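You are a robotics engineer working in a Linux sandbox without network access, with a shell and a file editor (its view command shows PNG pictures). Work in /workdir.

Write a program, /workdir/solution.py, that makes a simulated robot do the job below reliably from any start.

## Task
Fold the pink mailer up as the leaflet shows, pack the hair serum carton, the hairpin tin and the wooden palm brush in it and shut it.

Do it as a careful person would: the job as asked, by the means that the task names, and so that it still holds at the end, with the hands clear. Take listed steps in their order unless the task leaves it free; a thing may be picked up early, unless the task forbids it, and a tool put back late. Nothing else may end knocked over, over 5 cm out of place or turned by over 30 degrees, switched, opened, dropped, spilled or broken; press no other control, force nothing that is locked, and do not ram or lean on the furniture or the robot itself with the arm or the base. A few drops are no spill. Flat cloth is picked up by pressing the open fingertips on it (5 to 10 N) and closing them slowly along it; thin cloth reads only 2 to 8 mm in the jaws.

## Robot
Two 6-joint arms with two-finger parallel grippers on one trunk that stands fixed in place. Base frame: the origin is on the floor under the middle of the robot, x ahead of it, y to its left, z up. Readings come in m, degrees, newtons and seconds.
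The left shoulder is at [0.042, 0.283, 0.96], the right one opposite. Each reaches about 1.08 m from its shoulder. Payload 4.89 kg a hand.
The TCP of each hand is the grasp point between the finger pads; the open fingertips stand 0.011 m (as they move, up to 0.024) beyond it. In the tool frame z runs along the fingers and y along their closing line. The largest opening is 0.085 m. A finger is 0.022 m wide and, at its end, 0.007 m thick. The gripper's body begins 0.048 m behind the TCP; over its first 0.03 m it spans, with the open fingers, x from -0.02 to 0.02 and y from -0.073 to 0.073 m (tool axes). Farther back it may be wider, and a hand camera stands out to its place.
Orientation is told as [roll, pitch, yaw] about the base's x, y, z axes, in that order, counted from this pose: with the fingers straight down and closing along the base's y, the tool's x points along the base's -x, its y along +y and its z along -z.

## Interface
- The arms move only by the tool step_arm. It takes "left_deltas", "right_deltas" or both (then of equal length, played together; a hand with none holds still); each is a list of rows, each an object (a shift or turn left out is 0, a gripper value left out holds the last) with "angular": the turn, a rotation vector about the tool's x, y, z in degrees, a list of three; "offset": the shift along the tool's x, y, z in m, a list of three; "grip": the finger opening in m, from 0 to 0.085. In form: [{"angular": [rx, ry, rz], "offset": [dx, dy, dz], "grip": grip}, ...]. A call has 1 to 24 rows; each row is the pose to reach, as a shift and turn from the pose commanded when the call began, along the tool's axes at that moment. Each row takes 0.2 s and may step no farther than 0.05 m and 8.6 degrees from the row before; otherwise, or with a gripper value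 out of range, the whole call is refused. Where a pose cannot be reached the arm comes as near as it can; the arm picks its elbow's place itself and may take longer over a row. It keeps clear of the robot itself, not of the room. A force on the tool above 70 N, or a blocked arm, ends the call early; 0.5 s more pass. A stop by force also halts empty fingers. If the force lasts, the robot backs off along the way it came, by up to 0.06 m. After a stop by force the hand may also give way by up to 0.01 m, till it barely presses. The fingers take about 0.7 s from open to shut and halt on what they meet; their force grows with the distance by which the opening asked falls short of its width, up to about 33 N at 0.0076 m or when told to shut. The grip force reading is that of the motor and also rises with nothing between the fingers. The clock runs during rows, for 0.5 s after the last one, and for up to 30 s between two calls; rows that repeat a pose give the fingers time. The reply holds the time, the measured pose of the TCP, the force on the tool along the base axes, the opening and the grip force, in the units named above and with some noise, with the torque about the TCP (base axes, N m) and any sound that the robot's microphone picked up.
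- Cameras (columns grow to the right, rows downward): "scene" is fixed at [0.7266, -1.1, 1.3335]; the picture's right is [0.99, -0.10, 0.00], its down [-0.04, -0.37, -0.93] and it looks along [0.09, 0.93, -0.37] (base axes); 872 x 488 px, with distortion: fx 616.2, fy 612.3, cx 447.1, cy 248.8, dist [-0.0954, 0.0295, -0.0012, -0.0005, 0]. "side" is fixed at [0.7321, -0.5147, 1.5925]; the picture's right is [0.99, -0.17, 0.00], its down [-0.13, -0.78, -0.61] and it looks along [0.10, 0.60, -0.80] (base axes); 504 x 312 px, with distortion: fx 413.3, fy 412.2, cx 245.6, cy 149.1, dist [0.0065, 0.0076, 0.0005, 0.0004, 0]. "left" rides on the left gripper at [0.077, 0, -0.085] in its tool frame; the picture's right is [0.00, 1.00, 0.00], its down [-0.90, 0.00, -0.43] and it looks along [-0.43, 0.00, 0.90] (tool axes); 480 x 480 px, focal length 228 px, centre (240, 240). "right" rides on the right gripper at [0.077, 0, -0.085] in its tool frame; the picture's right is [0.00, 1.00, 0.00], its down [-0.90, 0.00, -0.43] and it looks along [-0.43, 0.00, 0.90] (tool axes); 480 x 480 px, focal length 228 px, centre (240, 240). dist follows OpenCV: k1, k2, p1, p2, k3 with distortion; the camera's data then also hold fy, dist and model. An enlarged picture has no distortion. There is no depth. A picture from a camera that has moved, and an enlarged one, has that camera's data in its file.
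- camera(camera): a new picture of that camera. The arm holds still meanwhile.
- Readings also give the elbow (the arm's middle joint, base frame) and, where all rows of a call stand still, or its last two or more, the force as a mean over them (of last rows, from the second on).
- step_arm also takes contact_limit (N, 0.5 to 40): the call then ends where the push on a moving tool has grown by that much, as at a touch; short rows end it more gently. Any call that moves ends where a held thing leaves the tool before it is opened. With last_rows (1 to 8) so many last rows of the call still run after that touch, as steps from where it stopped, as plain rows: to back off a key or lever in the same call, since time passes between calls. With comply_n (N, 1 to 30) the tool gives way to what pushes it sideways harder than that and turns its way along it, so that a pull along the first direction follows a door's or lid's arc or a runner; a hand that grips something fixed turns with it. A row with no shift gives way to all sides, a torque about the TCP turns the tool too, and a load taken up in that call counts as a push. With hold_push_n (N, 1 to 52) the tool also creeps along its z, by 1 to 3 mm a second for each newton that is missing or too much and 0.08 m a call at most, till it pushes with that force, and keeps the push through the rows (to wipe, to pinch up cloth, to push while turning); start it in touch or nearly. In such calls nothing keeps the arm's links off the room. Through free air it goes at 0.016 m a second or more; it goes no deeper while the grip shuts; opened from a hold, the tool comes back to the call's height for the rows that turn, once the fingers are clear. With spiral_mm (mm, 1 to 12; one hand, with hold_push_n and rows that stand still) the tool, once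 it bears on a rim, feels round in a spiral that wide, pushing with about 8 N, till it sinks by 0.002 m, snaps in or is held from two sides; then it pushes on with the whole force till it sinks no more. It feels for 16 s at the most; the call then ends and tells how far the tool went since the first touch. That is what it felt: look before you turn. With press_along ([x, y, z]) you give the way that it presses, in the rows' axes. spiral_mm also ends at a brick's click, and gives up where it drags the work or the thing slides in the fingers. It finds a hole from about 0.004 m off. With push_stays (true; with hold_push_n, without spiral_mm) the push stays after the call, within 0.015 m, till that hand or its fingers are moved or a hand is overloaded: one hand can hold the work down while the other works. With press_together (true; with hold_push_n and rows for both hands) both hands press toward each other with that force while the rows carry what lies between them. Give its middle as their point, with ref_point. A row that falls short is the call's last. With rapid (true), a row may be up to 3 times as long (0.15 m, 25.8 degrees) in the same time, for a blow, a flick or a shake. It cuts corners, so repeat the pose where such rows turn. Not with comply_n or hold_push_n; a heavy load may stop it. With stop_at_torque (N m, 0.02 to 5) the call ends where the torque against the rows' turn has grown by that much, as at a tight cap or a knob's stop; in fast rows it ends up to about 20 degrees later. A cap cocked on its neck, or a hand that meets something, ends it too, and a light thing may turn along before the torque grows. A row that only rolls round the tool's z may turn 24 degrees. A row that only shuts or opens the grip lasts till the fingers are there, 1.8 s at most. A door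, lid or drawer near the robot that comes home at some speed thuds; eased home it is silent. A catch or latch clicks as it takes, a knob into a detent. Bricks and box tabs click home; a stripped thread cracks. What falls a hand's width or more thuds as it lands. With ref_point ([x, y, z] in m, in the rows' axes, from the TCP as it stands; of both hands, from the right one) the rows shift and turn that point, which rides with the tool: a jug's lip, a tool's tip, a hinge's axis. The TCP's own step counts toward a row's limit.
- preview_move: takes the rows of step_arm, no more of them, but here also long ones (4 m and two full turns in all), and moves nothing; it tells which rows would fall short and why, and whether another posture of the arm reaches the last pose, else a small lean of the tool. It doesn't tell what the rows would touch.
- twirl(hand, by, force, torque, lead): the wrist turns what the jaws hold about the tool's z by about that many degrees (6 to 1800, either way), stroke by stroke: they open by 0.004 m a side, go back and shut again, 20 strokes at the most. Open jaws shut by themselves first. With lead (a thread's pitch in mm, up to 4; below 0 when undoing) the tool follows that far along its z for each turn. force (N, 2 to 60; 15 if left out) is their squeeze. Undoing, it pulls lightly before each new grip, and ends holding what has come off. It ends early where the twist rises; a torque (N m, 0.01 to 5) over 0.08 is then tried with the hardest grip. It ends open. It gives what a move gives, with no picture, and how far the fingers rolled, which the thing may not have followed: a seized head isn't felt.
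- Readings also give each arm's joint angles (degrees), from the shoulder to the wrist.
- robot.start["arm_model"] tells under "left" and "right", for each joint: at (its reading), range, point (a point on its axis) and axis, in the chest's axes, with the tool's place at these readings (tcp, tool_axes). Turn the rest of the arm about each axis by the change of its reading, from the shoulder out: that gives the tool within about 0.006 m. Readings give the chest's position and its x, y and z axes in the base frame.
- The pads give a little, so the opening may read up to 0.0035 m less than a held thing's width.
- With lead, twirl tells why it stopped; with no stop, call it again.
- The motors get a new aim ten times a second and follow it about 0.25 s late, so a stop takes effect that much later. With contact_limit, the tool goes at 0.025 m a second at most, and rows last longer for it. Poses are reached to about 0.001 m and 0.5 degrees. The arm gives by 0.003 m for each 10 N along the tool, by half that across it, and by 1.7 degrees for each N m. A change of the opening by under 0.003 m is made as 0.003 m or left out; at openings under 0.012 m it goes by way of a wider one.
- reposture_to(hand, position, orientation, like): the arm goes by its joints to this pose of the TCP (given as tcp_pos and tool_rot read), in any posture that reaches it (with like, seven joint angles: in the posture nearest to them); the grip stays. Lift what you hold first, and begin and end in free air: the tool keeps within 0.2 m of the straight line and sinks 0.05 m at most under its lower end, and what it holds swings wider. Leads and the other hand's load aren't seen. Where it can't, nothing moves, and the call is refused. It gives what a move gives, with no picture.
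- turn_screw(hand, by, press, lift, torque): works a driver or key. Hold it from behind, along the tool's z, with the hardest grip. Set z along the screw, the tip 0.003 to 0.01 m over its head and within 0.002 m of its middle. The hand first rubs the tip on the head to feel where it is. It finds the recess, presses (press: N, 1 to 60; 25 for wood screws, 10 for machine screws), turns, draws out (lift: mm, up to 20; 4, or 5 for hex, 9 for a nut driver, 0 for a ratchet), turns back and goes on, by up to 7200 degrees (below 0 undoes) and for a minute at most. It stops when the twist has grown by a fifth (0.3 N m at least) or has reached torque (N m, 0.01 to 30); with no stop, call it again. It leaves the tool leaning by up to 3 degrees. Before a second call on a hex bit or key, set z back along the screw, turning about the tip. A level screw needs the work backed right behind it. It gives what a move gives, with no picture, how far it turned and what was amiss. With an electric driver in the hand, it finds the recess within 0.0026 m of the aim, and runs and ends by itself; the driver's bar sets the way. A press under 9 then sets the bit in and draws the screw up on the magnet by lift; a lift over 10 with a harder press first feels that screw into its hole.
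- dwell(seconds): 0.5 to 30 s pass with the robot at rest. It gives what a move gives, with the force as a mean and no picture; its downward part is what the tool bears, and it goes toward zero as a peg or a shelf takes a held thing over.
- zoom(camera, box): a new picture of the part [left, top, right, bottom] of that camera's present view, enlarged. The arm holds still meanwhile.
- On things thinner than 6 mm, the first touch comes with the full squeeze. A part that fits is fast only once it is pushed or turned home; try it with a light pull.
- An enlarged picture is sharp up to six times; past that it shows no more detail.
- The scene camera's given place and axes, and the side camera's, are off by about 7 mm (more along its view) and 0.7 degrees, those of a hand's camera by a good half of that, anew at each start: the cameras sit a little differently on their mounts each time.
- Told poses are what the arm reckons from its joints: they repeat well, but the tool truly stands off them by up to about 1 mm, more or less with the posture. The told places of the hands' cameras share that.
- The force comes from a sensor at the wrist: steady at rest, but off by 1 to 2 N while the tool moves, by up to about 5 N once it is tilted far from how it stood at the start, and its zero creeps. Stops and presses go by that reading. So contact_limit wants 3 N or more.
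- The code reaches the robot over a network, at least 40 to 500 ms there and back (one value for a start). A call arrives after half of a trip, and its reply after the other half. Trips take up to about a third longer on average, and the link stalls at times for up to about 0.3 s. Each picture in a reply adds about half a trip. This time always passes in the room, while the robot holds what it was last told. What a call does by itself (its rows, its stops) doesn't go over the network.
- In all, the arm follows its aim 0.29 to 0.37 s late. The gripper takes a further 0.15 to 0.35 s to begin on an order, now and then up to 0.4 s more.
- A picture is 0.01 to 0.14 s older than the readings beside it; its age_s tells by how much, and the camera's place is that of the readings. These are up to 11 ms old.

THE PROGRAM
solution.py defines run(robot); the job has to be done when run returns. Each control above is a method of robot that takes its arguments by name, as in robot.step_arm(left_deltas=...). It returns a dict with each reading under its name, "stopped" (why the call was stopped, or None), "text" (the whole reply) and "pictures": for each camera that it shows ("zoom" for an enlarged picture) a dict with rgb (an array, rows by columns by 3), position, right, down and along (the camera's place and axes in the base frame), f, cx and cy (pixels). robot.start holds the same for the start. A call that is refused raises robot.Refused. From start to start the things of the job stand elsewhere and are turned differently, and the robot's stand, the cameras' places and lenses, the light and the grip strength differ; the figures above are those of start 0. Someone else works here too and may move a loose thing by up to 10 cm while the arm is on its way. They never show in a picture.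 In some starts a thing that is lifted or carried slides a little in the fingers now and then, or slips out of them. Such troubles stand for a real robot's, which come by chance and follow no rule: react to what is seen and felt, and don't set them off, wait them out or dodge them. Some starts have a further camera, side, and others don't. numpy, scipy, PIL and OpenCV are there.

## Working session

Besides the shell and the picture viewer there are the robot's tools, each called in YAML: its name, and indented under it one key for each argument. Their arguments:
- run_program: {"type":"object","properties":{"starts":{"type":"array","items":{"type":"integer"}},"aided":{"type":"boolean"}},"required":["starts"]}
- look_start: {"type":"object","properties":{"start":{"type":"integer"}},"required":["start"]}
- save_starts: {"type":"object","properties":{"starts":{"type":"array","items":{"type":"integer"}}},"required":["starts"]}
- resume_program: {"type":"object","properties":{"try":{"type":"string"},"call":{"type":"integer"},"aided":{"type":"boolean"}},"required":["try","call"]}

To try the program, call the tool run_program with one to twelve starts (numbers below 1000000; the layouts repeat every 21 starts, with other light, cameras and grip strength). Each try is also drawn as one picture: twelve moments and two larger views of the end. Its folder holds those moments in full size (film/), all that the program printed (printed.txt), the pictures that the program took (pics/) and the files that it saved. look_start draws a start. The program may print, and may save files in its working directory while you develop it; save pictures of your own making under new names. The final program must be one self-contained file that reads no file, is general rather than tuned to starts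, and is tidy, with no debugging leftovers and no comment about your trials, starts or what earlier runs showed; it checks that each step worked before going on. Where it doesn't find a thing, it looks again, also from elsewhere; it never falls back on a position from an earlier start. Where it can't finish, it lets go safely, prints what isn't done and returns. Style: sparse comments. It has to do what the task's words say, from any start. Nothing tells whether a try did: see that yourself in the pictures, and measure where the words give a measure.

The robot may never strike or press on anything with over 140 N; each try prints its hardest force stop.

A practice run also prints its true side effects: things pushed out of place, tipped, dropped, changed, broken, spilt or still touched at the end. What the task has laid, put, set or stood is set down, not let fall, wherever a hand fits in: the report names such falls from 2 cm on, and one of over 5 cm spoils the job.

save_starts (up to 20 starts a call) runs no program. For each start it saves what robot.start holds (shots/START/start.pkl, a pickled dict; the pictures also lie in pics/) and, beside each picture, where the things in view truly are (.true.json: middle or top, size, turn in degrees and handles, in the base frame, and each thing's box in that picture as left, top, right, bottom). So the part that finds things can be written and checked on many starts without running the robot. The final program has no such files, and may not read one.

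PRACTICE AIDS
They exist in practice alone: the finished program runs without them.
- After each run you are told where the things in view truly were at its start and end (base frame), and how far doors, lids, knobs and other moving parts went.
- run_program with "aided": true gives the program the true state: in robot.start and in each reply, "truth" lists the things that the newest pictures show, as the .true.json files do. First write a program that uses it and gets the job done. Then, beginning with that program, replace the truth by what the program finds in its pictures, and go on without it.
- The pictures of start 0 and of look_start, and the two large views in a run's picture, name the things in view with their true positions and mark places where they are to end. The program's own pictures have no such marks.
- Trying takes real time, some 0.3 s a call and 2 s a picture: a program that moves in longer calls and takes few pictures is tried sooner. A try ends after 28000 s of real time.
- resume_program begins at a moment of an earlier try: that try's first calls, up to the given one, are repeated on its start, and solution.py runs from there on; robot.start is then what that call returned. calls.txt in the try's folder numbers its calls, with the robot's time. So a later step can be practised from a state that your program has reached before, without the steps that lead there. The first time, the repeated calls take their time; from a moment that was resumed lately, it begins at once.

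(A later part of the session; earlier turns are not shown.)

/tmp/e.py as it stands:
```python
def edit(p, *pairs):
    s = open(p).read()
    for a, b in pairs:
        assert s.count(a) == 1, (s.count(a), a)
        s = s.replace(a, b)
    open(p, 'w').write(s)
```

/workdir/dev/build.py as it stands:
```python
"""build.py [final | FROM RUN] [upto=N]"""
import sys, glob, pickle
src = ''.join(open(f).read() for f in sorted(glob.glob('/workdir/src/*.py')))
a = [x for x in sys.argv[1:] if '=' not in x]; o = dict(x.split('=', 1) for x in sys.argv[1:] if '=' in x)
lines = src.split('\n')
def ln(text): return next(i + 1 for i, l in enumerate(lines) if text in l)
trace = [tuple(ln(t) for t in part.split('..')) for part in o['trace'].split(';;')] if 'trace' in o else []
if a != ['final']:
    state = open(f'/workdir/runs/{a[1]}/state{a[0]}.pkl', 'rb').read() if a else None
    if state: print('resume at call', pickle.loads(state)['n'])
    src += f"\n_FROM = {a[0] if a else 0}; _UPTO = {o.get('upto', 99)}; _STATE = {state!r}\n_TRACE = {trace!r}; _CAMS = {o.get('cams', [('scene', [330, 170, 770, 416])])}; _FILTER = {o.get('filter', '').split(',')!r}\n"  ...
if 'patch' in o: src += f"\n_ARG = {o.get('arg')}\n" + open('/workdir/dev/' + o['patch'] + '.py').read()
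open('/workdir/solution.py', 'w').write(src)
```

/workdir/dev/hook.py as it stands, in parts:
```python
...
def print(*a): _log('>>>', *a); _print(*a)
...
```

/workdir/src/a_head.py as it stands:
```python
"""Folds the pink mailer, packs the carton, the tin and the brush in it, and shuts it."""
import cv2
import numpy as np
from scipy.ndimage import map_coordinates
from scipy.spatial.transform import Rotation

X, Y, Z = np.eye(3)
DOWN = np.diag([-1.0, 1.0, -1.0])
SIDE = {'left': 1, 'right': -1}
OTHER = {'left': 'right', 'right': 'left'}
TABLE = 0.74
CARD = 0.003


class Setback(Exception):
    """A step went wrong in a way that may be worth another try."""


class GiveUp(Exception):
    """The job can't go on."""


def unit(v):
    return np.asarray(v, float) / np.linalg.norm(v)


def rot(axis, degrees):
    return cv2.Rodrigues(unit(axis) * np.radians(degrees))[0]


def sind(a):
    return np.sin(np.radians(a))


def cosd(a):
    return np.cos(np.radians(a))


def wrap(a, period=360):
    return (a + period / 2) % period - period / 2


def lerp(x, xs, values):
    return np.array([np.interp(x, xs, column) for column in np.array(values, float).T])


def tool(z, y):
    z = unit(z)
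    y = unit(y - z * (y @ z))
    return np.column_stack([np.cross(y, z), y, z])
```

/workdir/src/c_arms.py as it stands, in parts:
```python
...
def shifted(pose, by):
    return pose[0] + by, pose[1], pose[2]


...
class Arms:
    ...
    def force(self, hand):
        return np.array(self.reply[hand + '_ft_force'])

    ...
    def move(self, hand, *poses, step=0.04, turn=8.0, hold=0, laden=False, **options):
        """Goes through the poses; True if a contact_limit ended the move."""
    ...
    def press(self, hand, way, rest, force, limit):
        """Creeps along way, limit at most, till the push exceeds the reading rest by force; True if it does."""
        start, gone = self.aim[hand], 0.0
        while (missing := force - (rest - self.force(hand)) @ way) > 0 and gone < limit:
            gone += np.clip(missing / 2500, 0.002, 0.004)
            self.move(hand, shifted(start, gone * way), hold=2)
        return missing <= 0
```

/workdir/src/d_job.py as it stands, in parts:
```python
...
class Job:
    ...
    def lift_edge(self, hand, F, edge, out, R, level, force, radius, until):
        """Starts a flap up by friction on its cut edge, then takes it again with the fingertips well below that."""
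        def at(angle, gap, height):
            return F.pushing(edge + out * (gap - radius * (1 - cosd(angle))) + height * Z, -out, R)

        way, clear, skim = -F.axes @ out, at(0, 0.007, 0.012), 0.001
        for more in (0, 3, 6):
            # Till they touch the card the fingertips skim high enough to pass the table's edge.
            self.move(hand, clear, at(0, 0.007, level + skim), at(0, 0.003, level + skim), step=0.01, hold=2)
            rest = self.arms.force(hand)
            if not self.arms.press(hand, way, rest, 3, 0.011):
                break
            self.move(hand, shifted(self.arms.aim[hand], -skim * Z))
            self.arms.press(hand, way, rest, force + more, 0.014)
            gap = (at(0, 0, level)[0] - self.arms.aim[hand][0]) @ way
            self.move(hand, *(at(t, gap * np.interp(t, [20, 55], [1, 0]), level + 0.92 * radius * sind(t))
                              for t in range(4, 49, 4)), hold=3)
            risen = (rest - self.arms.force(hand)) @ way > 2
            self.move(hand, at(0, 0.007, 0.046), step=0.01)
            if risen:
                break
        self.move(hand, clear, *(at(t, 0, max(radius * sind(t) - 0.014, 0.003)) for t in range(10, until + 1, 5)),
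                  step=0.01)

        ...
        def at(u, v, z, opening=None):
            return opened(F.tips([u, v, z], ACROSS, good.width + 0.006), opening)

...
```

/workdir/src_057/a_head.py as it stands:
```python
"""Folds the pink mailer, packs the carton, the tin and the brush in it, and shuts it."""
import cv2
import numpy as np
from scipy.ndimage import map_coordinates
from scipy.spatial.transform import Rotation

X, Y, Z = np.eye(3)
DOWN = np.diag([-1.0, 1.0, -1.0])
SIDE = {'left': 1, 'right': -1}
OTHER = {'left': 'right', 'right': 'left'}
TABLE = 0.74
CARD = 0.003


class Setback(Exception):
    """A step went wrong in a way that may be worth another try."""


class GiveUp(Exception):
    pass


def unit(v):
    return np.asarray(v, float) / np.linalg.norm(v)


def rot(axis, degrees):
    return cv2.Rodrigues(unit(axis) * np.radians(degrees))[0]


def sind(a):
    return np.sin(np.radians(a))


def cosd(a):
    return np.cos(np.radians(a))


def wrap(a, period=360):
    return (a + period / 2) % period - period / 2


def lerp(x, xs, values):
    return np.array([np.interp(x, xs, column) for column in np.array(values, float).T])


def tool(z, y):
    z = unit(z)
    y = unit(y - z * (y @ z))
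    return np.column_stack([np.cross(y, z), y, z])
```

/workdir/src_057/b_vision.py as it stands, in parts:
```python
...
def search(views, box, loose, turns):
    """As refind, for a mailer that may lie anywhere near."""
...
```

```bash
cd /workdir && for r in 060_start110 061_start48 061_start110 060_start103 058_start103; do echo "#### $r"; ls runs/$r | tr '\n' ' ' | cut -c1-200; echo; grep -n -E 'feel|lift_edge|fold_front' runs/$r/all.txt | cut -c1-170 | sed -n 1,26p; done
```

```text
#### 060_start110
all.txt calls.txt film film.png log.txt look01.pkl look02.pkl look03.pkl look04.pkl look05.pkl look06.pkl look07.pkl look08.pkl look09.pkl look10.pkl look11.pkl look12.pkl look13.pkl look14.pkl look15

19:   [19] fold_front:769 r F=[1 0 0] w=85.1 z=277.7  
20:   [20] fold_front:770 l F=[-1 -1  0] w=0.0 z=53.0  
21:   [21] fold_front:771 r F=[0 0 0] w=0.0 z=72.1  
24:   [23] fold_front:773 l F=[-1 -1  0] w=0.0 z=31.2  
25:   [24] fold_front:774 l F=[-14  -2  42] w=0.0 z=23.0  
28:   [26] feel:743 r F=[0 1 0] w=0.0 z=34.2  
30:   [27] feel:745 r F=[-1 -2  6] w=0.0 z=26.8  
31:   [28] fold_front:781 r F=[0 0 0] w=0.0 z=35.3  
32:   [29] lift_edge:725 r F=[0 0 0] w=0.0 z=24.4  
33:   [30] lift_edge:727 r F=[0 0 0] w=0.0 z=24.5  
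34:   [31] lift_edge:727 r F=[-2 -1  0] w=0.0 z=24.3  
35:   [32] lift_edge:727 r F=[-8 -2  2] w=0.0 z=24.4  
36:   [33] lift_edge:729 r F=[-7 -3  1] w=0.0 z=24.4  
37:   [34] lift_edge:730 r F=[0 1 2] w=0.0 z=24.0 stopped in row 3 (left hand): the force on the tool passed its limit a stops so far: 1, the hardest at 70 N
45:   [42] fold_front:770 l F=[-1  0  0] w=0.0 z=53.4  stops so far: 1, the hardest at 70 N
46:   [43] fold_front:771 r F=[0 0 0] w=0.0 z=73.9  stops so far: 1, the hardest at 70 N
49:   [45] fold_front:773 l F=[-1 -1  0] w=0.0 z=32.0  stops so far: 1, the hardest at 70 N
50:   [46] fold_front:774 l F=[-14  -2  40] w=0.0 z=23.1  stops so far: 1, the hardest at 70 N
53:   [48] feel:743 r F=[0 0 0] w=0.0 z=33.0  stops so far: 1, the hardest at 70 N
55:   [49] feel:745 r F=[1 0 3] w=0.0 z=27.0  stops so far: 1, the hardest at 70 N
56:   [50] fold_front:781 r F=[0 0 0] w=0.0 z=36.1  stops so far: 1, the hardest at 70 N
57:   [51] lift_edge:725 r F=[0 0 0] w=0.0 z=24.8  stops so far: 1, the hardest at 70 N
58:   [52] lift_edge:727 r F=[0 0 0] w=0.0 z=25.0  stops so far: 1, the hardest at 70 N
59:   [53] lift_edge:727 r F=[0 0 0] w=0.0 z=24.8  stops so far: 1, the hardest at 70 N
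60:   [54] lift_edge:727 r F=[-8 -2  2] w=0.0 z=24.8  stops so far: 1, the hardest at 70 N
61:   [55] lift_edge:729 r F=[-7 -2  2] w=0.0 z=24.8  stops so far: 1, the hardest at 70 N
#### 061_start48
all.txt calls.txt film film.png log.txt look01.pkl look02.pkl look03.pkl look04.pkl look05.pkl look06.pkl look07.pkl look08.pkl look09.pkl look10.pkl look11.pkl look12.pkl look13.pkl look14.pkl look15

19:   [19] fold_front:769 r F=[0 0 0] w=85.1 z=280.1 o=[0 0 0]  
20:   [20] fold_front:770 l F=[0 1 0] w=0.0 z=53.1 o=[ 0 -1  0]  
21:   [21] fold_front:771 r F=[ 0 -1  0] w=0.0 z=73.5 o=[-1  1  0]  
24:   [23] fold_front:773 l F=[0 0 0] w=0.0 z=31.5 o=[-1 -1  0]  
25:   [24] fold_front:774 l F=[-15  -1  44] w=0.0 z=23.1 o=[-1  0  0]  
28:   [26] feel:743 r F=[0 0 1] w=0.0 z=33.8 o=[-14  -1  44]  
30:   [27] feel:745 r F=[ 0 -3  6] w=0.0 z=26.8 o=[-13  -1  43]  
31:   [28] fold_front:781 r F=[ 0 -1  0] w=0.0 z=35.3 o=[-13  -1  43]  
32:   [29] lift_edge:725 r F=[-1 -1  0] w=0.0 z=24.3 o=[-13  -1  44]  
33:   [30] lift_edge:727 r F=[0 0 1] w=0.0 z=24.4 o=[-12  -1  43]  
34:   [31] lift_edge:727 r F=[-3 -1  2] w=0.0 z=24.3 o=[-12  -1  43]  
35:   [32] lift_edge:727 r F=[-7 -1  3] w=0.0 z=24.2 o=[-11  -1  43]  
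36:   [33] lift_edge:729 r F=[-8 -2  5] w=0.0 z=24.1 o=[-11  -1  43]  
37:   [34] lift_edge:730 r F=[ 0 -1  3] w=0.0 z=24.1 o=[-2 -2  9] stopped in row 3 (left hand): the force on the tool passed its limit a 
45:   [42] fold_front:770 l F=[0 1 0] w=0.0 z=53.7 o=[ 0 -1  1]  
46:   [43] fold_front:771 r F=[-1 -1  1] w=0.0 z=73.3 o=[-1  0  0]  
49:   [45] fold_front:773 l F=[0 1 0] w=0.0 z=30.7 o=[-1 -1  0]  
50:   [46] fold_front:774 l F=[-15  -1  45] w=0.0 z=23.0 o=[-1 -1  1]  
53:   [48] feel:743 r F=[ 0 -1  0] w=0.0 z=34.6 o=[-14  -1  45]  
55:   [49] feel:745 r F=[-2 -2  6] w=0.0 z=26.8 o=[-13  -1  44]  
56:   [50] fold_front:781 r F=[ 0 -1  0] w=0.0 z=34.7 o=[-14  -1  44]  
57:   [51] lift_edge:725 r F=[-1 -1  1] w=0.0 z=24.1 o=[-13  -1  44]  
58:   [52] lift_edge:727 r F=[-1  0  0] w=0.0 z=24.0 o=[-12  -1  44]  
59:   [53] lift_edge:727 r F=[-5  0  1] w=0.0 z=24.0 o=[-12  -1  44]  
60:   [54] lift_edge:729 r F=[-6  0  2] w=0.0 z=24.0 o=[-11  -1  44]  
61:   [55] lift_edge:730 r F=[-13  -5   4] w=0.0 z=24.3 o=[-7 -1 42]  
#### 061_start110
all.txt calls.txt film film.png log.txt look01.pkl look02.pkl look03.pkl look04.pkl look05.pkl look06.pkl look07.pkl look08.pkl look09.pkl look10.pkl look11.pkl look12.pkl look13.pkl look14.pkl look15

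19:   [19] fold_front:769 r F=[0 0 0] w=85.1 z=279.5 o=[-1  0  1]  
20:   [20] fold_front:770 l F=[-1  0  0] w=0.0 z=52.9 o=[0 0 0]  
21:   [21] fold_front:771 r F=[0 0 0] w=0.0 z=74.1 o=[-1  0 -1]  
24:   [23] fold_front:773 l F=[0 0 0] w=0.0 z=31.1 o=[0 0 0]  
25:   [24] fold_front:774 l F=[-14  -3  43] w=0.0 z=23.0 o=[0 0 0]  
28:   [26] feel:743 r F=[0 0 0] w=0.0 z=33.9 o=[-13  -2  43]  
30:   [27] feel:745 r F=[-3  0  6] w=0.0 z=26.5 o=[-12  -2  42]  
31:   [28] fold_front:781 r F=[1 0 0] w=0.0 z=35.2 o=[-12  -2  42]  
32:   [29] lift_edge:725 r F=[0 0 0] w=0.0 z=24.2 o=[-12  -2  42]  
33:   [30] lift_edge:727 r F=[0 0 0] w=0.0 z=24.0 o=[-12  -2  42]  
34:   [31] lift_edge:727 r F=[-1  0  0] w=0.0 z=24.1 o=[-11  -2  42]  
35:   [32] lift_edge:727 r F=[-8 -2  2] w=0.0 z=24.1 o=[-10  -2  42]  
36:   [33] lift_edge:729 r F=[-7 -2  2] w=0.0 z=24.1 o=[-10  -2  41]  
37:   [34] lift_edge:730 r F=[-13  -6   7] w=0.0 z=24.0 o=[-5 -2 40]  
38:   [35] lift_edge:730 r F=[-16  -7   7] w=0.0 z=24.0 o=[-2 -1 39]  
39:   [36] lift_edge:732 r F=[0 0 0] w=0.0 z=69.5 o=[ 0 -1 39]  
40:   [37] lift_edge:735 r F=[0 0 0] w=0.0 z=68.9 o=[ 0  0 39]  
41:   [38] lift_edge:725 r F=[-1  0  1] w=0.0 z=23.9 o=[ 0 -1 39]  
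42:   [39] lift_edge:727 r F=[0 0 1] w=0.0 z=24.0 o=[ 0 -1 39]  
43:   [40] lift_edge:727 r F=[0 0 1] w=0.0 z=24.1 o=[-1  0 39]  
44:   [41] lift_edge:727 r F=[-1  0  1] w=0.0 z=24.2 o=[ 0 -1 39]  
45:   [42] lift_edge:727 r F=[-2  0  1] w=0.0 z=24.1 o=[ 0  0 39]  
46:   [43] lift_edge:727 r F=[-8 -2  3] w=0.0 z=24.1 o=[ 0 -1 38]  
47:   [44] lift_edge:729 r F=[-8 -4  5] w=0.0 z=24.1 o=[ 0 -1 38]  
48:   [45] lift_edge:730 r F=[-18  -8   7] w=0.0 z=24.0 o=[ 1  0 38]  
49:   [46] lift_edge:730 r F=[-22  -9   8] w=0.0 z=24.2 o=[ 4  0 37]  
#### 060_start103
all.txt calls.txt film film.png log.txt look01.pkl look02.pkl look03.pkl look04.pkl look05.pkl look06.pkl look07.pkl look08.pkl look09.pkl look10.pkl look11.pkl look12.pkl look13.pkl look14.pkl look15

19:   [19] fold_front:769 r F=[0 0 0] w=85.2 z=279.7  
20:   [20] fold_front:770 l F=[-2 -4  2] w=0.0 z=53.1  
21:   [21] fold_front:771 r F=[0 0 0] w=0.0 z=72.8  
24:   [23] fold_front:773 l F=[-2 -4  2] w=0.0 z=30.9  
25:   [24] fold_front:774 l F=[-16  -5  46] w=0.0 z=23.4  
28:   [26] feel:743 r F=[0 0 0] w=0.0 z=34.3  
30:   [27] feel:745 r F=[-1 -1  4] w=0.0 z=26.2  
31:   [28] fold_front:781 r F=[0 0 0] w=0.0 z=35.0  
32:   [29] lift_edge:725 r F=[-8 -1  0] w=0.0 z=23.4  
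33:   [30] lift_edge:727 r F=[-12  -1   2] w=0.0 z=23.4  
34:   [31] lift_edge:729 r F=[-12  -2   2] w=0.0 z=23.4  
35:   [32] lift_edge:730 r F=[-8 -2  3] w=0.0 z=23.4  
36:   [33] lift_edge:730 r F=[-16  -2   5] w=0.0 z=23.6  
37:   [34] lift_edge:730 r F=[-21  -2   7] w=0.0 z=23.5  
38:   [35] lift_edge:730 r F=[-24  -2   8] w=0.0 z=23.7  
39:   [36] lift_edge:730 r F=[-26  -3   8] w=0.0 z=23.6  
40:   [37] lift_edge:732 r F=[-7 -1  1] w=0.0 z=69.3  
41:   [38] lift_edge:735 r F=[0 0 0] w=0.0 z=68.8  
42:   [39] lift_edge:725 r F=[-7 -2  2] w=0.0 z=23.0  
43:   [40] lift_edge:727 r F=[-13  -4   2] w=0.0 z=23.1  
44:   [41] lift_edge:729 r F=[-13  -2   4] w=0.0 z=23.1  
45:   [42] lift_edge:730 r F=[-24  -3   7] w=0.0 z=23.2  
46:   [43] lift_edge:730 r F=[-30  -4   8] w=0.0 z=23.4  
47:   [44] lift_edge:732 r F=[-1  0  0] w=0.0 z=69.0  
48:   [45] lift_edge:735 r F=[ 0  0 -1] w=0.0 z=68.5  
49:   [46] lift_edge:725 r F=[-8 -1  0] w=0.0 z=23.2  
#### 058_start103
calls.txt film film.png pics printed.txt solution.py 
grep: runs/058_start103/all.txt: No such file or directory
```

```bash
cd /workdir && grep -n -A22 'def lift_edge' src_057/d_job.py; grep -n -A22 'def lift_edge' runs/058_start103/solution.py; grep -n 'CARD' src/a_head.py; grep -n -E 'feel|lift_edge|fold_front' runs/060_start103/all.txt | cut -c1-120 | sed -n 26,40p; for r in runs/057_start6* runs/056_start*; do echo $r $(grep -E 'feel|lift_edge' $r/all.txt | sed -n 2,9p | sed -E 's/.*F=(\[[^]]*\]) w=0.0 z=([0-9.]+).*/\1 \2/'); done
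```

```text
211:    def lift_edge(self, hand, F, edge, out, R, level, force, radius, until):
212-        """Starts a flap up by friction on its cut edge, then takes it again with the fingertips well below that edge."""
213-        def at(angle, gap, height):
214-            return F.pushing(edge + out * (gap - radius * (1 - cosd(angle))) + height * Z, -out, R)
215-
216-        way, clear = -F.axes @ out, at(0, 0.007, 0.012)
217-        for more in (0, 3, 6):
218-            self.move(hand, clear, at(0, 0.007, level), at(0, 0.003, level), step=0.01, hold=2)
219-            rest = self.arms.force(hand)
220-            if not self.arms.press(hand, way, rest, 3, 0.011):
221-                break
222-            self.arms.press(hand, way, rest, force + more, 0.014)
223-            gap = (at(0, 0, level)[0] - self.arms.aim[hand][0]) @ way
224-            self.move(hand, *(at(t, gap * np.interp(t, [20, 55], [1, 0]), level + 0.92 * radius * sind(t))
225-                              for t in range(4, 49, 4)), hold=3)
226-            risen = (rest - self.arms.force(hand)) @ way > 2
227-            self.move(hand, at(0, 0.007, 0.046), step=0.01)
228-            if risen:
229-                break
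230-        self.move(hand, clear, *(at(t, 0, max(radius * sind(t) - 0.014, 0.003)) for t in range(10, until + 1, 5)), step=0.01)
231-
232-    def feel(self, hand, pose):
233-        """How far the surface under the fingertips lies above where pose expects it."""
706:    def lift_edge(self, hand, F, edge, out, R, level, force, radius, until):
707-        """Starts a flap up by friction on its cut edge, then takes it again with the fingertips well below that."""
708-        def at(angle, gap, height):
709-            return F.pushing(edge + out * (gap - radius * (1 - cosd(angle))) + height * Z, -out, R)
710-
711-        way, clear = -F.axes @ out, at(0, 0.007, 0.012)
712-        for more in (0, 3, 6):
713-            self.move(hand, clear, at(0, 0.007, level), at(0, 0.003, level), step=0.01, hold=2)
714-            rest = self.arms.force(hand)
715-            if not self.arms.press(hand, way, rest, 3, 0.011):
716-                break
717-            self.arms.press(hand, way, rest, force + more, 0.014)
718-            gap = (at(0, 0, level)[0] - self.arms.aim[hand][0]) @ way
719-            self.move(hand, *(at(t, gap * np.interp(t, [20, 55], [1, 0]), level + 0.92 * radius * sind(t))
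720-                              for t in range(4, 49, 4)), hold=3)
721-            risen = (rest - self.arms.force(hand)) @ way > 2
722-            self.move(hand, at(0, 0.007, 0.046), step=0.01)
723-            if risen:
724-                break
725-        self.move(hand, clear, *(at(t, 0, max(radius * sind(t) - 0.014, 0.003)) for t in range(10, until + 1, 5)),
726-                  step=0.01)
727-
728-    def feel(self, hand, pose):
12:CARD = 0.003
49:   [46] lift_edge:725 r F=[-8 -1  0] w=0.0 z=23.2  
50:   [47] lift_edge:727 r F=[-12  -1   1] w=0.0 z=23.2  
51:   [48] lift_edge:729 r F=[-13  -1   3] w=0.0 z=23.2  
52:   [49] lift_edge:730 r F=[-23  -2   5] w=0.0 z=23.3  
53:   [50] lift_edge:730 r F=[-32  -4   8] w=0.0 z=23.1  
54:   [51] lift_edge:732 r F=[0 0 0] w=0.0 z=69.2  
55:   [52] lift_edge:735 r F=[ 0 -1  0] w=0.0 z=68.9  
56:   [53] lift_edge:738 r F=[-4 -1  2] w=0.0 z=78.1  
57:   [54] fold_front:783 r F=[-11  -3  10] w=0.0 z=50.3  
58:   [55] fold_front:784 r F=[-7 -2  7] w=0.0 z=48.9  
59:   [56] fold_front:785 r F=[-1 -1 -1] w=0.0 z=149.1  
60:   [57] fold_front:786 r F=[ 0  0 -1] w=0.0 z=279.8  
61:   [58] fold_front:787 l F=[-2 -4  1] w=0.0 z=143.2  
169:   [161] feel:743 r F=[0 0 0] w=0.0 z=31.7  
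171:   [162] feel:745 r F=[0 0 4] w=0.0 z=23.4  
runs/057_start60 [-1 0 6] 26.4 [0 0 0] 22.8 [0 0 0] 22.6 [-4 0 1] 22.3 [-12 0 2] 22.4 [-14 1 2] 22.6 [-17 1 3] 22.7 [-20 0 4] 22.6
runs/057_start61 [0 1 4] 26.6 [0 0 1] 23.9 [0 0 0] 23.8 [-4 0 1] 23.8 [-11 -1 3] 24.0 [-16 -2 5] 24.1 [-17 -2 5] 24.0 [-21 -2 6] 24.0
runs/057_start62 [-2 0 6] 26.2 [ 0 -1 1] 23.4 [ 0 -1 0] 23.4 [-2 0 2] 23.2 [-6 0 2] 23.3 [-13 -1 5] 23.4 [-17 0 6] 23.6 [0 0 0] 69.9
runs/056_start43
```

```bash
cd /workdir && cat /tmp/e.py && python3 - <<'EOF'
import sys; sys.path.insert(0,'/tmp')
from e import edit
edit('src/d_job.py',
("""        way, clear, skim = -F.axes @ out, at(0, 0.007, 0.012), 0.001
        for more in (0, 3, 6):
            # Till they touch the card the fingertips skim high enough to pass the table's edge.
            self.move(hand, clear, at(0, 0.007, level + skim), at(0, 0.003, level + skim), step=0.01, hold=2)
            rest = self.arms.force(hand)
            if not self.arms.press(hand, way, rest, 3, 0.011):
                break
            self.move(hand, shifted(self.arms.aim[hand], -skim * Z))
""",
"""        way, clear = -F.axes @ out, at(0, 0.007, 0.012)
        for more in (0, 3, 6):
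            self.move(hand, clear, step=0.01, hold=1)
            free = self.arms.force(hand)
            self.move(hand, at(0, 0.007, level), at(0, 0.003, level), step=0.01, hold=2)
            if more or (free - self.arms.force(hand)) @ way > 4:
                # The table's edge may lie just before the card's; the fingertips step over it.
                for gap, up in ((0.008, 0), (0.008, 0.0025), (0.0015, 0.0025), (0.0015, 0)):
                    self.move(hand, at(0, gap, level + up), hold=1)
            rest = self.arms.force(hand)
            if not self.arms.press(hand, way, rest, 3, 0.011):
                break
"""))
EOF
python3 dev/build.py upto=1
```

```text
def edit(p, *pairs):
    s = open(p).read()
    for a, b in pairs:
        assert s.count(a) == 1, (s.count(a), a)
        s = s.replace(a, b)
    open(p, 'w').write(s)
```

run_program:
  starts: [103,110,48,19,40,61]
  aided: true

```text
start 103: the program ran to its end; ended at 111 s after 52 calls; force stops 0; side effects: none; picture: runs/062_start103/film.png
truly, at the start (base frame, m): pink mailer middle [0.757, 0.189, 0.741], turned -93.0 degrees; hair serum carton middle [0.81, -0.157, 0.757], turned -100.0 degrees; pink mailer inside top [0.761, 0.189, 0.743], turned -93.0 degrees; hairpin tin middle [0.726, -0.148, 0.756], turned -93.0 degrees; wooden palm brush middle [0.895, -0.165, 0.757], turned -90.0 degrees; pink mailer front wall middle [0.671, 0.193, 0.741], turned to 0.0 degrees (shut 90.0, open 0.0); pink mailer right front ear middle [0.666, 0.076, 0.741], turned to -0.0 degrees (shut 90.0, open 0.0); pink mailer left front ear middle [0.678, 0.311, 0.741], turned to -0.0 degrees (shut 90.0, open 0.0); goods board middle [0.81, -0.157, 0.744], turned -96.0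 degrees; pink mailer right outer wall middle [0.75, 0.056, 0.741], turned to -0.0 degrees (shut 90.0, open 0.0); pink mailer left outer wall middle [0.764, 0.322, 0.741], turned to -0.0 degrees (shut 90.0, open 0.0); pink mailer right wall top middle [0.748, 0.018, 0.741], turned to -0.0 degrees (shut 90.0, open 0.0); pink mailer left wall top middle [0.766, 0.359, 0.741], turned to -0.0 degrees (shut 90.0, open 0.0); pink mailer right inner wall middle [0.746, -0.019, 0.741], turned to -0.0 degrees (shut 90.0, open 0.0); hair towel middle [0.989, -0.393, 0.758], its own corners [[0.944, -0.27, 0.744], [1.063, -0.308, 0.743], [1.13, -0.418, 0.743], [0.932, -0.479, 0.743]], 34% lying open; pink mailer back wall middle [0.843, 0.184, 0.741], turned to -0.0 degrees (shut 90.0, open 0.0)
truly, at the end (base frame, m): pink mailer middle [0.759, 0.189, 0.742], turned -92.0 degrees; hair serum carton middle [0.81, -0.157, 0.757], turned -100.0 degrees; pink mailer inside top [0.763, 0.189, 0.743], turned -92.0 degrees; hairpin tin middle [0.726, -0.148, 0.756], turned -93.0 degrees; wooden palm brush middle [0.895, -0.165, 0.757], turned -90.0 degrees; pink mailer left front ear middle [0.704, 0.308, 0.774], turned to -21.7 degrees (shut 90.0, open 0.0); pink mailer left inner wall middle [0.768, 0.397, 0.742], turned to -0.0 degrees (shut 90.0, open 0.0); pink mailer left wall top middle [0.766, 0.36, 0.742], turned to -0.0 degrees (shut 90.0, open 0.0); pink mailer front wall middle [0.708, 0.191, 0.776], turned to 89.2 degrees (shut 90.0, open 0.0); pink mailer left outer wall middle [0.765, 0.322, 0.742], turned to 0.1 degrees (shut 90.0, open 0.0); goods board middle [0.81, -0.157, 0.744], turned -96.0 degrees
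truly, parts that move: pink mailer front wall turns from 90 (shut) to 0 (open) degrees: 0 at the start, 0 to 150.7 on the way, 89.2 at the end; pink mailer right front ear turns from 90 (shut) to 0 (open) degrees: -0 at the start, -42.8 to -0 on the way, -21.7 at the end; pink mailer left front ear turns from 90 (shut) to 0 (open) degrees: -0 at the start, -42.8 to -0 on the way, -21.7 at the end; pink mailer right outer wall turns from 90 (shut) to 0 (open) degrees: -0 at the start, -0 to 0.1 on the way, 0 at the end; pink mailer left outer wall turns from 90 (shut) to 0 (open) degrees: -0 at the start, -0 to 0.1 on the way, 0.1 at the end; pink mailer right wall top turns from 90 (shut) to 0 (open) degrees: -0 at the start, -0 to -0 on the way, 0 at the end; pink mailer left wall top turns from 90 (shut) to 0 (open) degrees: -0 at the start, -0 to -0 on the way, -0 at the end; pink mailer right inner wall turns from 90 (shut) to 0 (open) degrees: -0 at the start, -0 to -0 on the way, -0 at the end
Gave up (dev stop). Not done: the back wall, the right ears, the left ears, the right side, the left side, packing the carton, packing the tin, packing the brush, the left wing, the tuck, the right wing, shutting the lid

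start 110: the program ran to its end; ended at 124 s after 48 calls; force stops 0; side effects: none; picture: runs/062_start110/film.png
truly, at the start (base frame, m): pink mailer middle [0.743, 0.19, 0.741], turned -75.0 degrees; hair serum carton middle [0.782, -0.166, 0.757], turned -102.0 degrees; pink mailer inside top [0.747, 0.191, 0.743], turned -75.0 degrees; hairpin tin middle [0.698, -0.155, 0.756], turned -95.0 degrees; wooden palm brush middle [0.866, -0.177, 0.757], turned -92.0 degrees; goods board middle [0.782, -0.166, 0.744], turned -98.0 degrees; pink mailer left front ear middle [0.63, 0.281, 0.741], turned to -0.0 degrees (shut 90.0, open 0.0); pink mailer front wall middle [0.66, 0.167, 0.741], turned to -0.0 degrees (shut 90.0, open 0.0); pink mailer left outer wall middle [0.708, 0.318, 0.741], turned to -0.0 degrees (shut 90.0, open 0.0); pink mailer right front ear middle [0.692, 0.054, 0.741], turned to -0.0 degrees (shut 90.0, open 0.0); pink mailer left wall top middle [0.698, 0.355, 0.741], turned to -0.0 degrees (shut 90.0, open 0.0); pink mailer right inner wall middle [0.798, -0.01, 0.741], turned to -0.0 degrees (shut 90.0, open 0.0); pink mailer left inner wall middle [0.688, 0.391, 0.741], turned to -0.0 degrees (shut 90.0, open 0.0); pink mailer right wall top middle [0.788, 0.025, 0.741], turned to -0.0 degrees (shut 90.0, open 0.0); pink mailer left back ear middle [0.793, 0.326, 0.741], turned to 0.0 degrees (shut 90.0, open 0.0); pink mailer right outer wall middle [0.778, 0.062, 0.741], turned to -0.0 degrees (shut 90.0, open 0.0)
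truly, at the end (base frame, m): pink mailer middle [0.745, 0.191, 0.742], turned -74.0 degrees; hair serum carton middle [0.782, -0.166, 0.757], turned -102.0 degrees; pink mailer inside top [0.749, 0.192, 0.743], turned -74.0 degrees; hairpin tin middle [0.698, -0.155, 0.756], turned -95.0 degrees; wooden palm brush middle [0.866, -0.177, 0.757], turned -92.0 degrees; pink mailer left front ear middle [0.654, 0.285, 0.775], turned to -28.3 degrees (shut 90.0, open 0.0); pink mailer left inner wall middle [0.689, 0.391, 0.742], turned to -0.0 degrees (shut 90.0, open 0.0); pink mailer left wall top middle [0.699, 0.356, 0.742], turned to -0.0 degrees (shut 90.0, open 0.0); pink mailer left outer wall middle [0.709, 0.319, 0.742], turned to 0.0 degrees (shut 90.0, open 0.0); pink mailer front wall middle [0.696, 0.178, 0.776], turned to 91.1 degrees (shut 90.0, open 0.0); goods board middle [0.782, -0.166, 0.744], turned -98.0 degrees; pink mailer left back ear middle [0.794, 0.328, 0.742], turned to 0.1 degrees (shut 90.0, open 0.0)
truly, parts that move: pink mailer left front ear turns from 90 (shut) to 0 (open) degrees: -0 at the start, -52.8 to -0 on the way, -28.3 at the end; pink mailer front wall turns from 90 (shut) to 0 (open) degrees: -0 at the start, -0 to 153.4 on the way, 91.1 at the end; pink mailer left outer wall turns from 90 (shut) to 0 (open) degrees: -0 at the start, -0 to -0 on the way, 0 at the end; pink mailer right front ear turns from 90 (shut) to 0 (open) degrees: -0 at the start, -52.8 to -0 on the way, -28.3 at the end; pink mailer left wall top turns from 90 (shut) to 0 (open) degrees: -0 at the start, -0 to -0 on the way, -0 at the end; pink mailer right inner wall turns from 90 (shut) to 0 (open) degrees: -0 at the start, -0 to -0 on the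 way, -0 at the end; pink mailer left inner wall turns from 90 (shut) to 0 (open) degrees: -0 at the start, -0 to -0 on the way, -0 at the end; pink mailer right wall top turns from 90 (shut) to 0 (open) degrees: -0 at the start, -0 to -0 on the way, -0 at the end
Gave up (dev stop). Not done: the back wall, the right ears, the left ears, the right side, the left side, packing the carton, packing the tin, packing the brush, the left wing, the tuck, the right wing, shutting the lid

start 48: the program ran to its end; ended at 126 s after 62 calls; force stops 0; side effects: none; picture: runs/062_start48/film.png
truly, at the start (base frame, m): pink mailer middle [0.77, 0.209, 0.741], turned -87.0 degrees; hair serum carton middle [0.812, -0.161, 0.757], turned -76.0 degrees; pink mailer inside top [0.774, 0.209, 0.743], turned -87.0 degrees; hairpin tin middle [0.732, -0.187, 0.756], turned -69.0 degrees; wooden palm brush middle [0.893, -0.135, 0.757], turned -66.0 degrees; pink mailer front wall middle [0.684, 0.205, 0.741], turned to 0.0 degrees (shut 90.0, open 0.0); pink mailer left front ear middle [0.679, 0.322, 0.741], turned to -0.0 degrees (shut 90.0, open 0.0); pink mailer left outer wall middle [0.763, 0.342, 0.741], turned to -0.0 degrees (shut 90.0, open 0.0); pink mailer right front ear middle [0.691, 0.087, 0.741], turned to -0.0 degrees (shut 90.0, open 0.0); pink mailer left wall top middle [0.761, 0.38, 0.741], turned to -0.0 degrees (shut 90.0, open 0.0); pink mailer left inner wall middle [0.759, 0.417, 0.741], turned to -0.0 degrees (shut 90.0, open 0.0); pink mailer back wall middle [0.856, 0.214, 0.741], turned to -0.0 degrees (shut 90.0, open 0.0); pink mailer right outer wall middle [0.777, 0.076, 0.741], turned to -0.0 degrees (shut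 90.0, open 0.0); pink mailer left back ear middle [0.848, 0.331, 0.741], turned to 0.0 degrees (shut 90.0, open 0.0); pink mailer right wall top middle [0.778, 0.038, 0.741], turned to -0.0 degrees (shut 90.0, open 0.0); pink mailer right back ear middle [0.86, 0.096, 0.741], turned to 0.0 degrees (shut 90.0, open 0.0)
truly, at the end (base frame, m): pink mailer middle [0.773, 0.21, 0.742], turned -87.0 degrees; hair serum carton middle [0.812, -0.161, 0.757], turned -76.0 degrees; pink mailer inside top [0.777, 0.21, 0.743], turned -87.0 degrees; hairpin tin middle [0.732, -0.187, 0.756], turned -69.0 degrees; wooden palm brush middle [0.893, -0.135, 0.757], turned -66.0 degrees; pink mailer left front ear middle [0.705, 0.322, 0.774], turned to -23.9 degrees (shut 90.0, open 0.0); pink mailer left inner wall middle [0.76, 0.417, 0.742], turned to -0.0 degrees (shut 90.0, open 0.0); pink mailer left wall top middle [0.762, 0.38, 0.742], turned to -0.0 degrees (shut 90.0, open 0.0); pink mailer left outer wall middle [0.765, 0.343, 0.742], turned to 0.0 degrees (shut 90.0, open 0.0); pink mailer front wall middle [0.721, 0.207, 0.776], turned to 89.7 degrees (shut 90.0, open 0.0); goods board middle [0.812, -0.161, 0.744], turned -72.0 degrees
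truly, parts that move: pink mailer front wall turns from 90 (shut) to 0 (open) degrees: 0 at the start, 0 to 151.7 on the way, 89.7 at the end; pink mailer left front ear turns from 90 (shut) to 0 (open) degrees: -0 at the start, -46.4 to -0 on the way, -23.9 at the end; pink mailer left outer wall turns from 90 (shut) to 0 (open) degrees: -0 at the start, -0 to -0 on the way, 0 at the end; pink mailer right front ear turns from 90 (shut) to 0 (open) degrees: -0 at the start, -46.4 to -0 on the way, -23.9 at the end; pink mailer left wall top turns from 90 (shut) to 0 (open) degrees: -0 at the start, -0 to -0 on the way, -0 at the end; pink mailer left inner wall turns from 90 (shut) to 0 (open) degrees: -0 at the start, -0 to -0 on the way, -0 at the end; pink mailer back wall turns from 90 (shut) to 0 (open) degrees: -0 at the start, -0 to 0.1 on the way, 0 at the end; pink mailer right outer wall turns from 90 (shut) to 0 (open) degrees: -0 at the start, -0 to 0.1 on the way, 0 at the end
Gave up (dev stop). Not done: the back wall, the right ears, the left ears, the right side, the left side, packing the carton, packing the tin, packing the brush, the left wing, the tuck, the right wing, shutting the lid

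start 19: the program ran to its end; ended at 105 s after 52 calls; force stops 0; side effects: none; picture: runs/062_start19/film.png
truly, at the start (base frame, m): pink mailer middle [0.757, 0.189, 0.741], turned -93.0 degrees; hair serum carton middle [0.81, -0.157, 0.757], turned -100.0 degrees; pink mailer inside top [0.761, 0.189, 0.743], turned -93.0 degrees; hairpin tin middle [0.726, -0.148, 0.756], turned -93.0 degrees; wooden palm brush middle [0.895, -0.165, 0.757], turned -90.0 degrees; pink mailer left front ear middle [0.678, 0.311, 0.741], turned to -0.0 degrees (shut 90.0, open 0.0); pink mailer front wall middle [0.671, 0.193, 0.741], turned to 0.0 degrees (shut 90.0, open 0.0); pink mailer left outer wall middle [0.764, 0.322, 0.741], turned to -0.0 degrees (shut 90.0, open 0.0); pink mailer right front ear middle [0.666, 0.076, 0.741], turned to -0.0 degrees (shut 90.0, open 0.0); pink mailer left wall top middle [0.766, 0.359, 0.741], turned to -0.0 degrees (shut 90.0, open 0.0); goods board middle [0.81, -0.157, 0.744], turned -96.0 degrees; pink mailer left inner wall middle [0.768, 0.396, 0.741], turned to -0.0 degrees (shut 90.0, open 0.0); pink mailer right outer wall middle [0.75, 0.056, 0.741], turned to -0.0 degrees (shut 90.0, open 0.0); pink mailer left back ear middle [0.847, 0.302, 0.741], turned to 0.0 degrees (shut 90.0, open 0.0); pink mailer back wall middle [0.843, 0.184, 0.741], turned to -0.0 degrees (shut 90.0, open 0.0); pink mailer right inner wall middle [0.746, -0.019, 0.741], turned to -0.0 degrees (shut 90.0, open 0.0)
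truly, at the end (base frame, m): pink mailer middle [0.759, 0.189, 0.742], turned -92.0 degrees; hair serum carton middle [0.81, -0.157, 0.757], turned -100.0 degrees; pink mailer inside top [0.763, 0.189, 0.743], turned -92.0 degrees; hairpin tin middle [0.726, -0.148, 0.756], turned -93.0 degrees; wooden palm brush middle [0.895, -0.165, 0.757], turned -90.0 degrees; pink mailer left front ear middle [0.703, 0.307, 0.775], turned to -24.9 degrees (shut 90.0, open 0.0); pink mailer left inner wall middle [0.768, 0.397, 0.742], turned to -0.0 degrees (shut 90.0, open 0.0); pink mailer left wall top middle [0.767, 0.36, 0.742], turned to -0.0 degrees (shut 90.0, open 0.0); pink mailer front wall middle [0.708, 0.191, 0.776], turned to 90.0 degrees (shut 90.0, open 0.0); pink mailer left outer wall middle [0.765, 0.322, 0.742], turned to 0.0 degrees (shut 90.0, open 0.0); goods board middle [0.81, -0.157, 0.744], turned -96.0 degrees
truly, parts that move: pink mailer left front ear turns from 90 (shut) to 0 (open) degrees: -0 at the start, -48.1 to -0 on the way, -24.9 at the end; pink mailer front wall turns from 90 (shut) to 0 (open) degrees: 0 at the start, 0 to 152.1 on the way, 90 at the end; pink mailer left outer wall turns from 90 (shut) to 0 (open) degrees: -0 at the start, -0 to -0 on the way, 0 at the end; pink mailer right front ear turns from 90 (shut) to 0 (open) degrees: -0 at the start, -48.1 to -0 on the way, -24.9 at the end; pink mailer left wall top turns from 90 (shut) to 0 (open) degrees: -0 at the start, -0 to -0 on the way, -0 at the end; pink mailer left inner wall turns from 90 (shut) to 0 (open) degrees: -0 at the start, -0 to -0 on the way, -0 at the end; pink mailer right outer wall turns from 90 (shut) to 0 (open) degrees: -0 at the start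, -0 to 0.1 on the way, 0 at the end; pink mailer left back ear turns from 90 (shut) to 0 (open) degrees: 0 at the start, 0 to 0 on the way, 0 at the end
Gave up (dev stop). Not done: the back wall, the right ears, the left ears, the right side, the left side, packing the carton, packing the tin, packing the brush, the left wing, the tuck, the right wing, shutting the lid

start 40: the program ran to its end; ended at 108 s after 51 calls; force stops 0; side effects: none; picture: runs/062_start40/film.png
truly, at the start (base frame, m): pink mailer middle [0.757, 0.189, 0.741], turned -93.0 degrees; hair serum carton middle [0.81, -0.157, 0.757], turned -100.0 degrees; pink mailer inside top [0.761, 0.189, 0.743], turned -93.0 degrees; hairpin tin middle [0.726, -0.148, 0.756], turned -93.0 degrees; wooden palm brush middle [0.895, -0.165, 0.757], turned -90.0 degrees; pink mailer front wall middle [0.671, 0.193, 0.741], turned to 0.0 degrees (shut 90.0, open 0.0); pink mailer left front ear middle [0.678, 0.311, 0.741], turned to -0.0 degrees (shut 90.0, open 0.0); pink mailer right front ear middle [0.666, 0.076, 0.741], turned to -0.0 degrees (shut 90.0, open 0.0); goods board middle [0.81, -0.157, 0.744], turned -96.0 degrees; pink mailer left outer wall middle [0.764, 0.322, 0.741], turned to -0.0 degrees (shut 90.0, open 0.0); pink mailer left wall top middle [0.766, 0.359, 0.741], turned to -0.0 degrees (shut 90.0, open 0.0); pink mailer right outer wall middle [0.75, 0.056, 0.741], turned to -0.0 degrees (shut 90.0, open 0.0); pink mailer right inner wall middle [0.746, -0.019, 0.741], turned to -0.0 degrees (shut 90.0, open 0.0); pink mailer left inner wall middle [0.768, 0.396, 0.741], turned to -0.0 degrees (shut 90.0, open 0.0); pink mailer right wall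 top middle [0.748, 0.018, 0.741], turned to -0.0 degrees (shut 90.0, open 0.0); pink mailer back wall middle [0.843, 0.184, 0.741], turned to -0.0 degrees (shut 90.0, open 0.0)
truly, at the end (base frame, m): pink mailer middle [0.759, 0.189, 0.742], turned -93.0 degrees; hair serum carton middle [0.81, -0.157, 0.757], turned -100.0 degrees; pink mailer inside top [0.763, 0.189, 0.743], turned -93.0 degrees; hairpin tin middle [0.726, -0.148, 0.756], turned -93.0 degrees; wooden palm brush middle [0.895, -0.165, 0.757], turned -90.0 degrees; pink mailer left front ear middle [0.703, 0.308, 0.775], turned to -24.9 degrees (shut 90.0, open 0.0); pink mailer left inner wall middle [0.769, 0.397, 0.742], turned to -0.0 degrees (shut 90.0, open 0.0); pink mailer left wall top middle [0.767, 0.36, 0.742], turned to -0.0 degrees (shut 90.0, open 0.0); pink mailer front wall middle [0.708, 0.192, 0.776], turned to 90.0 degrees (shut 90.0, open 0.0); pink mailer left outer wall middle [0.765, 0.322, 0.742], turned to 0.0 degrees (shut 90.0, open 0.0); goods board middle [0.81, -0.157, 0.744], turned -96.0 degrees
truly, parts that move: pink mailer front wall turns from 90 (shut) to 0 (open) degrees: 0 at the start, 0 to 152.1 on the way, 90 at the end; pink mailer left front ear turns from 90 (shut) to 0 (open) degrees: -0 at the start, -47.9 to -0 on the way, -24.9 at the end; pink mailer right front ear turns from 90 (shut) to 0 (open) degrees: -0 at the start, -47.9 to -0 on the way, -24.9 at the end; pink mailer left outer wall turns from 90 (shut) to 0 (open) degrees: -0 at the start, -0 to -0 on the way, 0 at the end; pink mailer left wall top turns from 90 (shut) to 0 (open) degrees: -0 at the start, -0 to -0 on the way, -0 at the end; pink mailer right outer wall turns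 from 90 (shut) to 0 (open) degrees: -0 at the start, -0 to 0.1 on the way, 0 at the end; pink mailer right inner wall turns from 90 (shut) to 0 (open) degrees: -0 at the start, -0 to -0 on the way, -0 at the end; pink mailer left inner wall turns from 90 (shut) to 0 (open) degrees: -0 at the start, -0 to -0 on the way, -0 at the end
Gave up (dev stop). Not done: the back wall, the right ears, the left ears, the right side, the left side, packing the carton, packing the tin, packing the brush, the left wing, the tuck, the right wing, shutting the lid

start 61: the program ran to its end; ended at 111 s after 51 calls; force stops 0; side effects: none; picture: runs/062_start61/film.png
truly, at the start (base frame, m): pink mailer middle [0.757, 0.189, 0.741], turned -93.0 degrees; hair serum carton middle [0.81, -0.157, 0.757], turned -100.0 degrees; pink mailer inside top [0.761, 0.189, 0.743], turned -93.0 degrees; hairpin tin middle [0.726, -0.148, 0.756], turned -93.0 degrees; wooden palm brush middle [0.895, -0.165, 0.757], turned -90.0 degrees; pink mailer left front ear middle [0.678, 0.311, 0.741], turned to -0.0 degrees (shut 90.0, open 0.0); pink mailer front wall middle [0.671, 0.193, 0.741], turned to 0.0 degrees (shut 90.0, open 0.0); pink mailer left outer wall middle [0.764, 0.322, 0.741], turned to -0.0 degrees (shut 90.0, open 0.0); goods board middle [0.81, -0.157, 0.744], turned -96.0 degrees; pink mailer left wall top middle [0.766, 0.359, 0.741], turned to -0.0 degrees (shut 90.0, open 0.0); pink mailer left inner wall middle [0.768, 0.396, 0.741], turned to -0.0 degrees (shut 90.0, open 0.0); pink mailer left back ear middle [0.847, 0.302, 0.741], turned to 0.0 degrees (shut 90.0, open 0.0); pink mailer right front ear middle [0.666, 0.076, 0.741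], turned to -0.0 degrees (shut 90.0, open 0.0); hair towel middle [0.989, -0.393, 0.758], its own corners [[0.944, -0.27, 0.744], [1.063, -0.308, 0.743], [1.13, -0.418, 0.743], [0.932, -0.479, 0.743]], 34% lying open; pink mailer back wall middle [0.843, 0.184, 0.741], turned to -0.0 degrees (shut 90.0, open 0.0); pink mailer right inner wall middle [0.746, -0.019, 0.741], turned to -0.0 degrees (shut 90.0, open 0.0)
truly, at the end (base frame, m): pink mailer middle [0.759, 0.189, 0.742], turned -93.0 degrees; hair serum carton middle [0.81, -0.157, 0.757], turned -100.0 degrees; pink mailer inside top [0.763, 0.189, 0.743], turned -93.0 degrees; hairpin tin middle [0.726, -0.148, 0.756], turned -93.0 degrees; wooden palm brush middle [0.895, -0.165, 0.757], turned -90.0 degrees; pink mailer left front ear middle [0.704, 0.307, 0.775], turned to -25.0 degrees (shut 90.0, open 0.0); pink mailer left inner wall middle [0.769, 0.396, 0.742], turned to -0.0 degrees (shut 90.0, open 0.0); pink mailer left wall top middle [0.767, 0.36, 0.742], turned to -0.0 degrees (shut 90.0, open 0.0); pink mailer front wall middle [0.708, 0.191, 0.776], turned to 90.1 degrees (shut 90.0, open 0.0); pink mailer left outer wall middle [0.765, 0.322, 0.742], turned to 0.0 degrees (shut 90.0, open 0.0); goods board middle [0.81, -0.157, 0.744], turned -96.0 degrees
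truly, parts that move: pink mailer left front ear turns from 90 (shut) to 0 (open) degrees: -0 at the start, -48.1 to -0 on the way, -25 at the end; pink mailer front wall turns from 90 (shut) to 0 (open) degrees: 0 at the start, 0 to 152.1 on the way, 90.1 at the end; pink mailer left outer wall turns from 90 (shut) to 0 (open) degrees: -0 at the start, -0 to -0 on the way, 0 at the end; pink mailer left wall top turns from 90 (shut) to 0 (open) degrees: -0 at the start, -0 to -0 on the way, -0 at the end; pink mailer left inner wall turns from 90 (shut) to 0 (open) degrees: -0 at the start, -0 to -0 on the way, -0 at the end; pink mailer left back ear turns from 90 (shut) to 0 (open) degrees: 0 at the start, 0 to 0 on the way, 0 at the end; pink mailer right front ear turns from 90 (shut) to 0 (open) degrees: -0 at the start, -48.1 to -0 on the way, -25 at the end; pink mailer back wall turns from 90 (shut) to 0 (open) degrees: -0 at the start, -0 to 0.1 on the way, 0 at the end
Gave up (dev stop). Not done: the back wall, the right ears, the left ears, the right side, the left side, packing the carton, packing the tin, packing the brush, the left wing, the tuck, the right wing, shutting the lid
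```

```bash
cd /workdir && for r in runs/062_start103 runs/062_start48 runs/062_start40; do echo $r; grep -E 'feel|lift_edge' $r/all.txt | sed -E 's/.*(lift_edge:[0-9]+|feel:[0-9]+) . F=(\[[^]]*\]) w=0.0 z=([0-9.]+).*/\1 \2 \3;/' | sed 's/lift_edge://' | tr '\n' ' '; echo; done
```

```text
runs/062_start103
feel:747 [-1  0  0] 33.4; feel:749 [2 0 3] 26.1; 724 [ 0  0 -1] 36.6; 726 [-5  1  1] 23.1; 730 [0 0 0] 23.0; 730 [ 0  0 -1] 26.2; 730 [ 0  0 -1] 25.9; 730 [0 0 0] 23.9; 732 [-1  0  0] 23.8; 732 [-6 -1  1] 23.9; 734 [-13  -2   4] 23.6; 734 [-16  -2   3] 23.7; 734 [-19  -2   4] 23.5; 736 [-8 -1  1] 70.1; 739 [-1  0  0] 69.7; 742 [-4  0  2] 78.3; 
runs/062_start48
feel:747 [0 0 1] 33.6; feel:749 [0 1 4] 26.7; 724 [ 0 -1  1] 36.1; 726 [-1  0  3] 24.0; 732 [0 0 1] 24.1; 732 [-4  0  3] 24.4; 734 [-11  -2   4] 24.2; 734 [-16  -4   6] 24.2; 734 [-18  -4   6] 24.1; 736 [-1 -1  0] 70.3; 739 [ 0 -1  0] 69.6; 724 [0 0 0] 35.2; 726 [0 0 2] 24.2; 730 [ 1 -1  1] 24.0; 730 [ 0 -1  1] 26.0; 730 [ 0 -1  1] 25.7; 730 [-1 -1  2] 24.2; 732 [-1 -1  1] 24.1; 732 [-1  0  1] 24.0; 732 [-3 -2  4] 24.1; 732 [-8 -4  3] 24.1; 734 [-18  -7   7] 24.1; 734 [-21  -7   7] 24.1; 736 [-3 -1  0] 69.6; 739 [ 0 -1  0] 69.4; 742 [-4  0  2] 78.2; 
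runs/062_start40
feel:747 [0 1 0] 33.8; feel:749 [-2  0  5] 26.3; 724 [1 0 0] 35.9; 726 [-8 -1  2] 23.0; 730 [1 0 0] 22.8; 730 [0 1 0] 26.1; 730 [0 1 0] 25.7; 730 [0 0 2] 23.8; 732 [-2  1  1] 24.0; 734 [-11  -1   4] 23.8; 734 [-15  -1   5] 23.9; 734 [-18   0   6] 23.9; 736 [-10  -1   3] 71.0; 739 [0 1 0] 68.9; 742 [-4  2  1] 79.1; 
```

```bash
cd /workdir && python3 - <<'EOF'
import glob,re,collections
out=[]
for d in sorted(glob.glob('runs/05[2-9]_*')+glob.glob('runs/06*')):
    try: L=open(d+'/all.txt').read().split('\n')
    except: continue
    ends=[]
    prev=None
    for l in L:
        if 'fold_back' in l: break
        m=re.search(r'lift_edge:\d+ (.) F=\[(.*?)\] w=\S+ z=([\d.]+)',l)
        if m:
            z=float(m[3]); 
            if z>60 and prev is not None and prev<30: ends.append(m[2].split()[0])
            prev=z
    if ends: out.append(f"{d[5:].replace('_start',':')}={'/'.join(ends)}")
print(' '.join(out))
EOF
```

```text
055:43=-6 055:44=0/-6 055:45=-1/-5 055:46=-1/-4/-4 055:47=-1/-4 055:48=0/-4/-3 055:49=0/-3/-4 055:50=-11 055:51=-8 055:52=-7 057:53=-6 057:54=-9 057:55=-8 057:56=-8 057:57=-9 057:58=-7 057:59=-6 057:60=-7 057:61=-8 057:62=0/-3 059:103=0/-1/-1/-12 060:103=-7/-1/0 060:109=-10 060:110=-6 060:111=0/-4 060:112=0/-3 060:113=-8 060:114=-11 060:115=-10 060:116=-6 060:117=-9 061:109=-12 061:110=0/-3 061:114=-11 061:115=-9 061:45=-1/-7 061:48=-9 062:103=-8 062:110=-9 062:19=-10 062:40=-10 062:48=-1/-3 062:61=-10
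```

```bash
cd /workdir && python3 dev/build.py final && awk 'length>120' solution.py | wc -l; grep -n -i -E 'truth|hook|pickle|open\(' solution.py; python3 -m pyflakes solution.py 2>/dev/null; python3 -c "import ast;ast.parse(open('solution.py').read())"; wc -l solution.py; rm -rf src_062; cp -r src src_062
```

```text
0
1147:    def reopen(self):
1168:            self.reopen()
1260 solution.py
```

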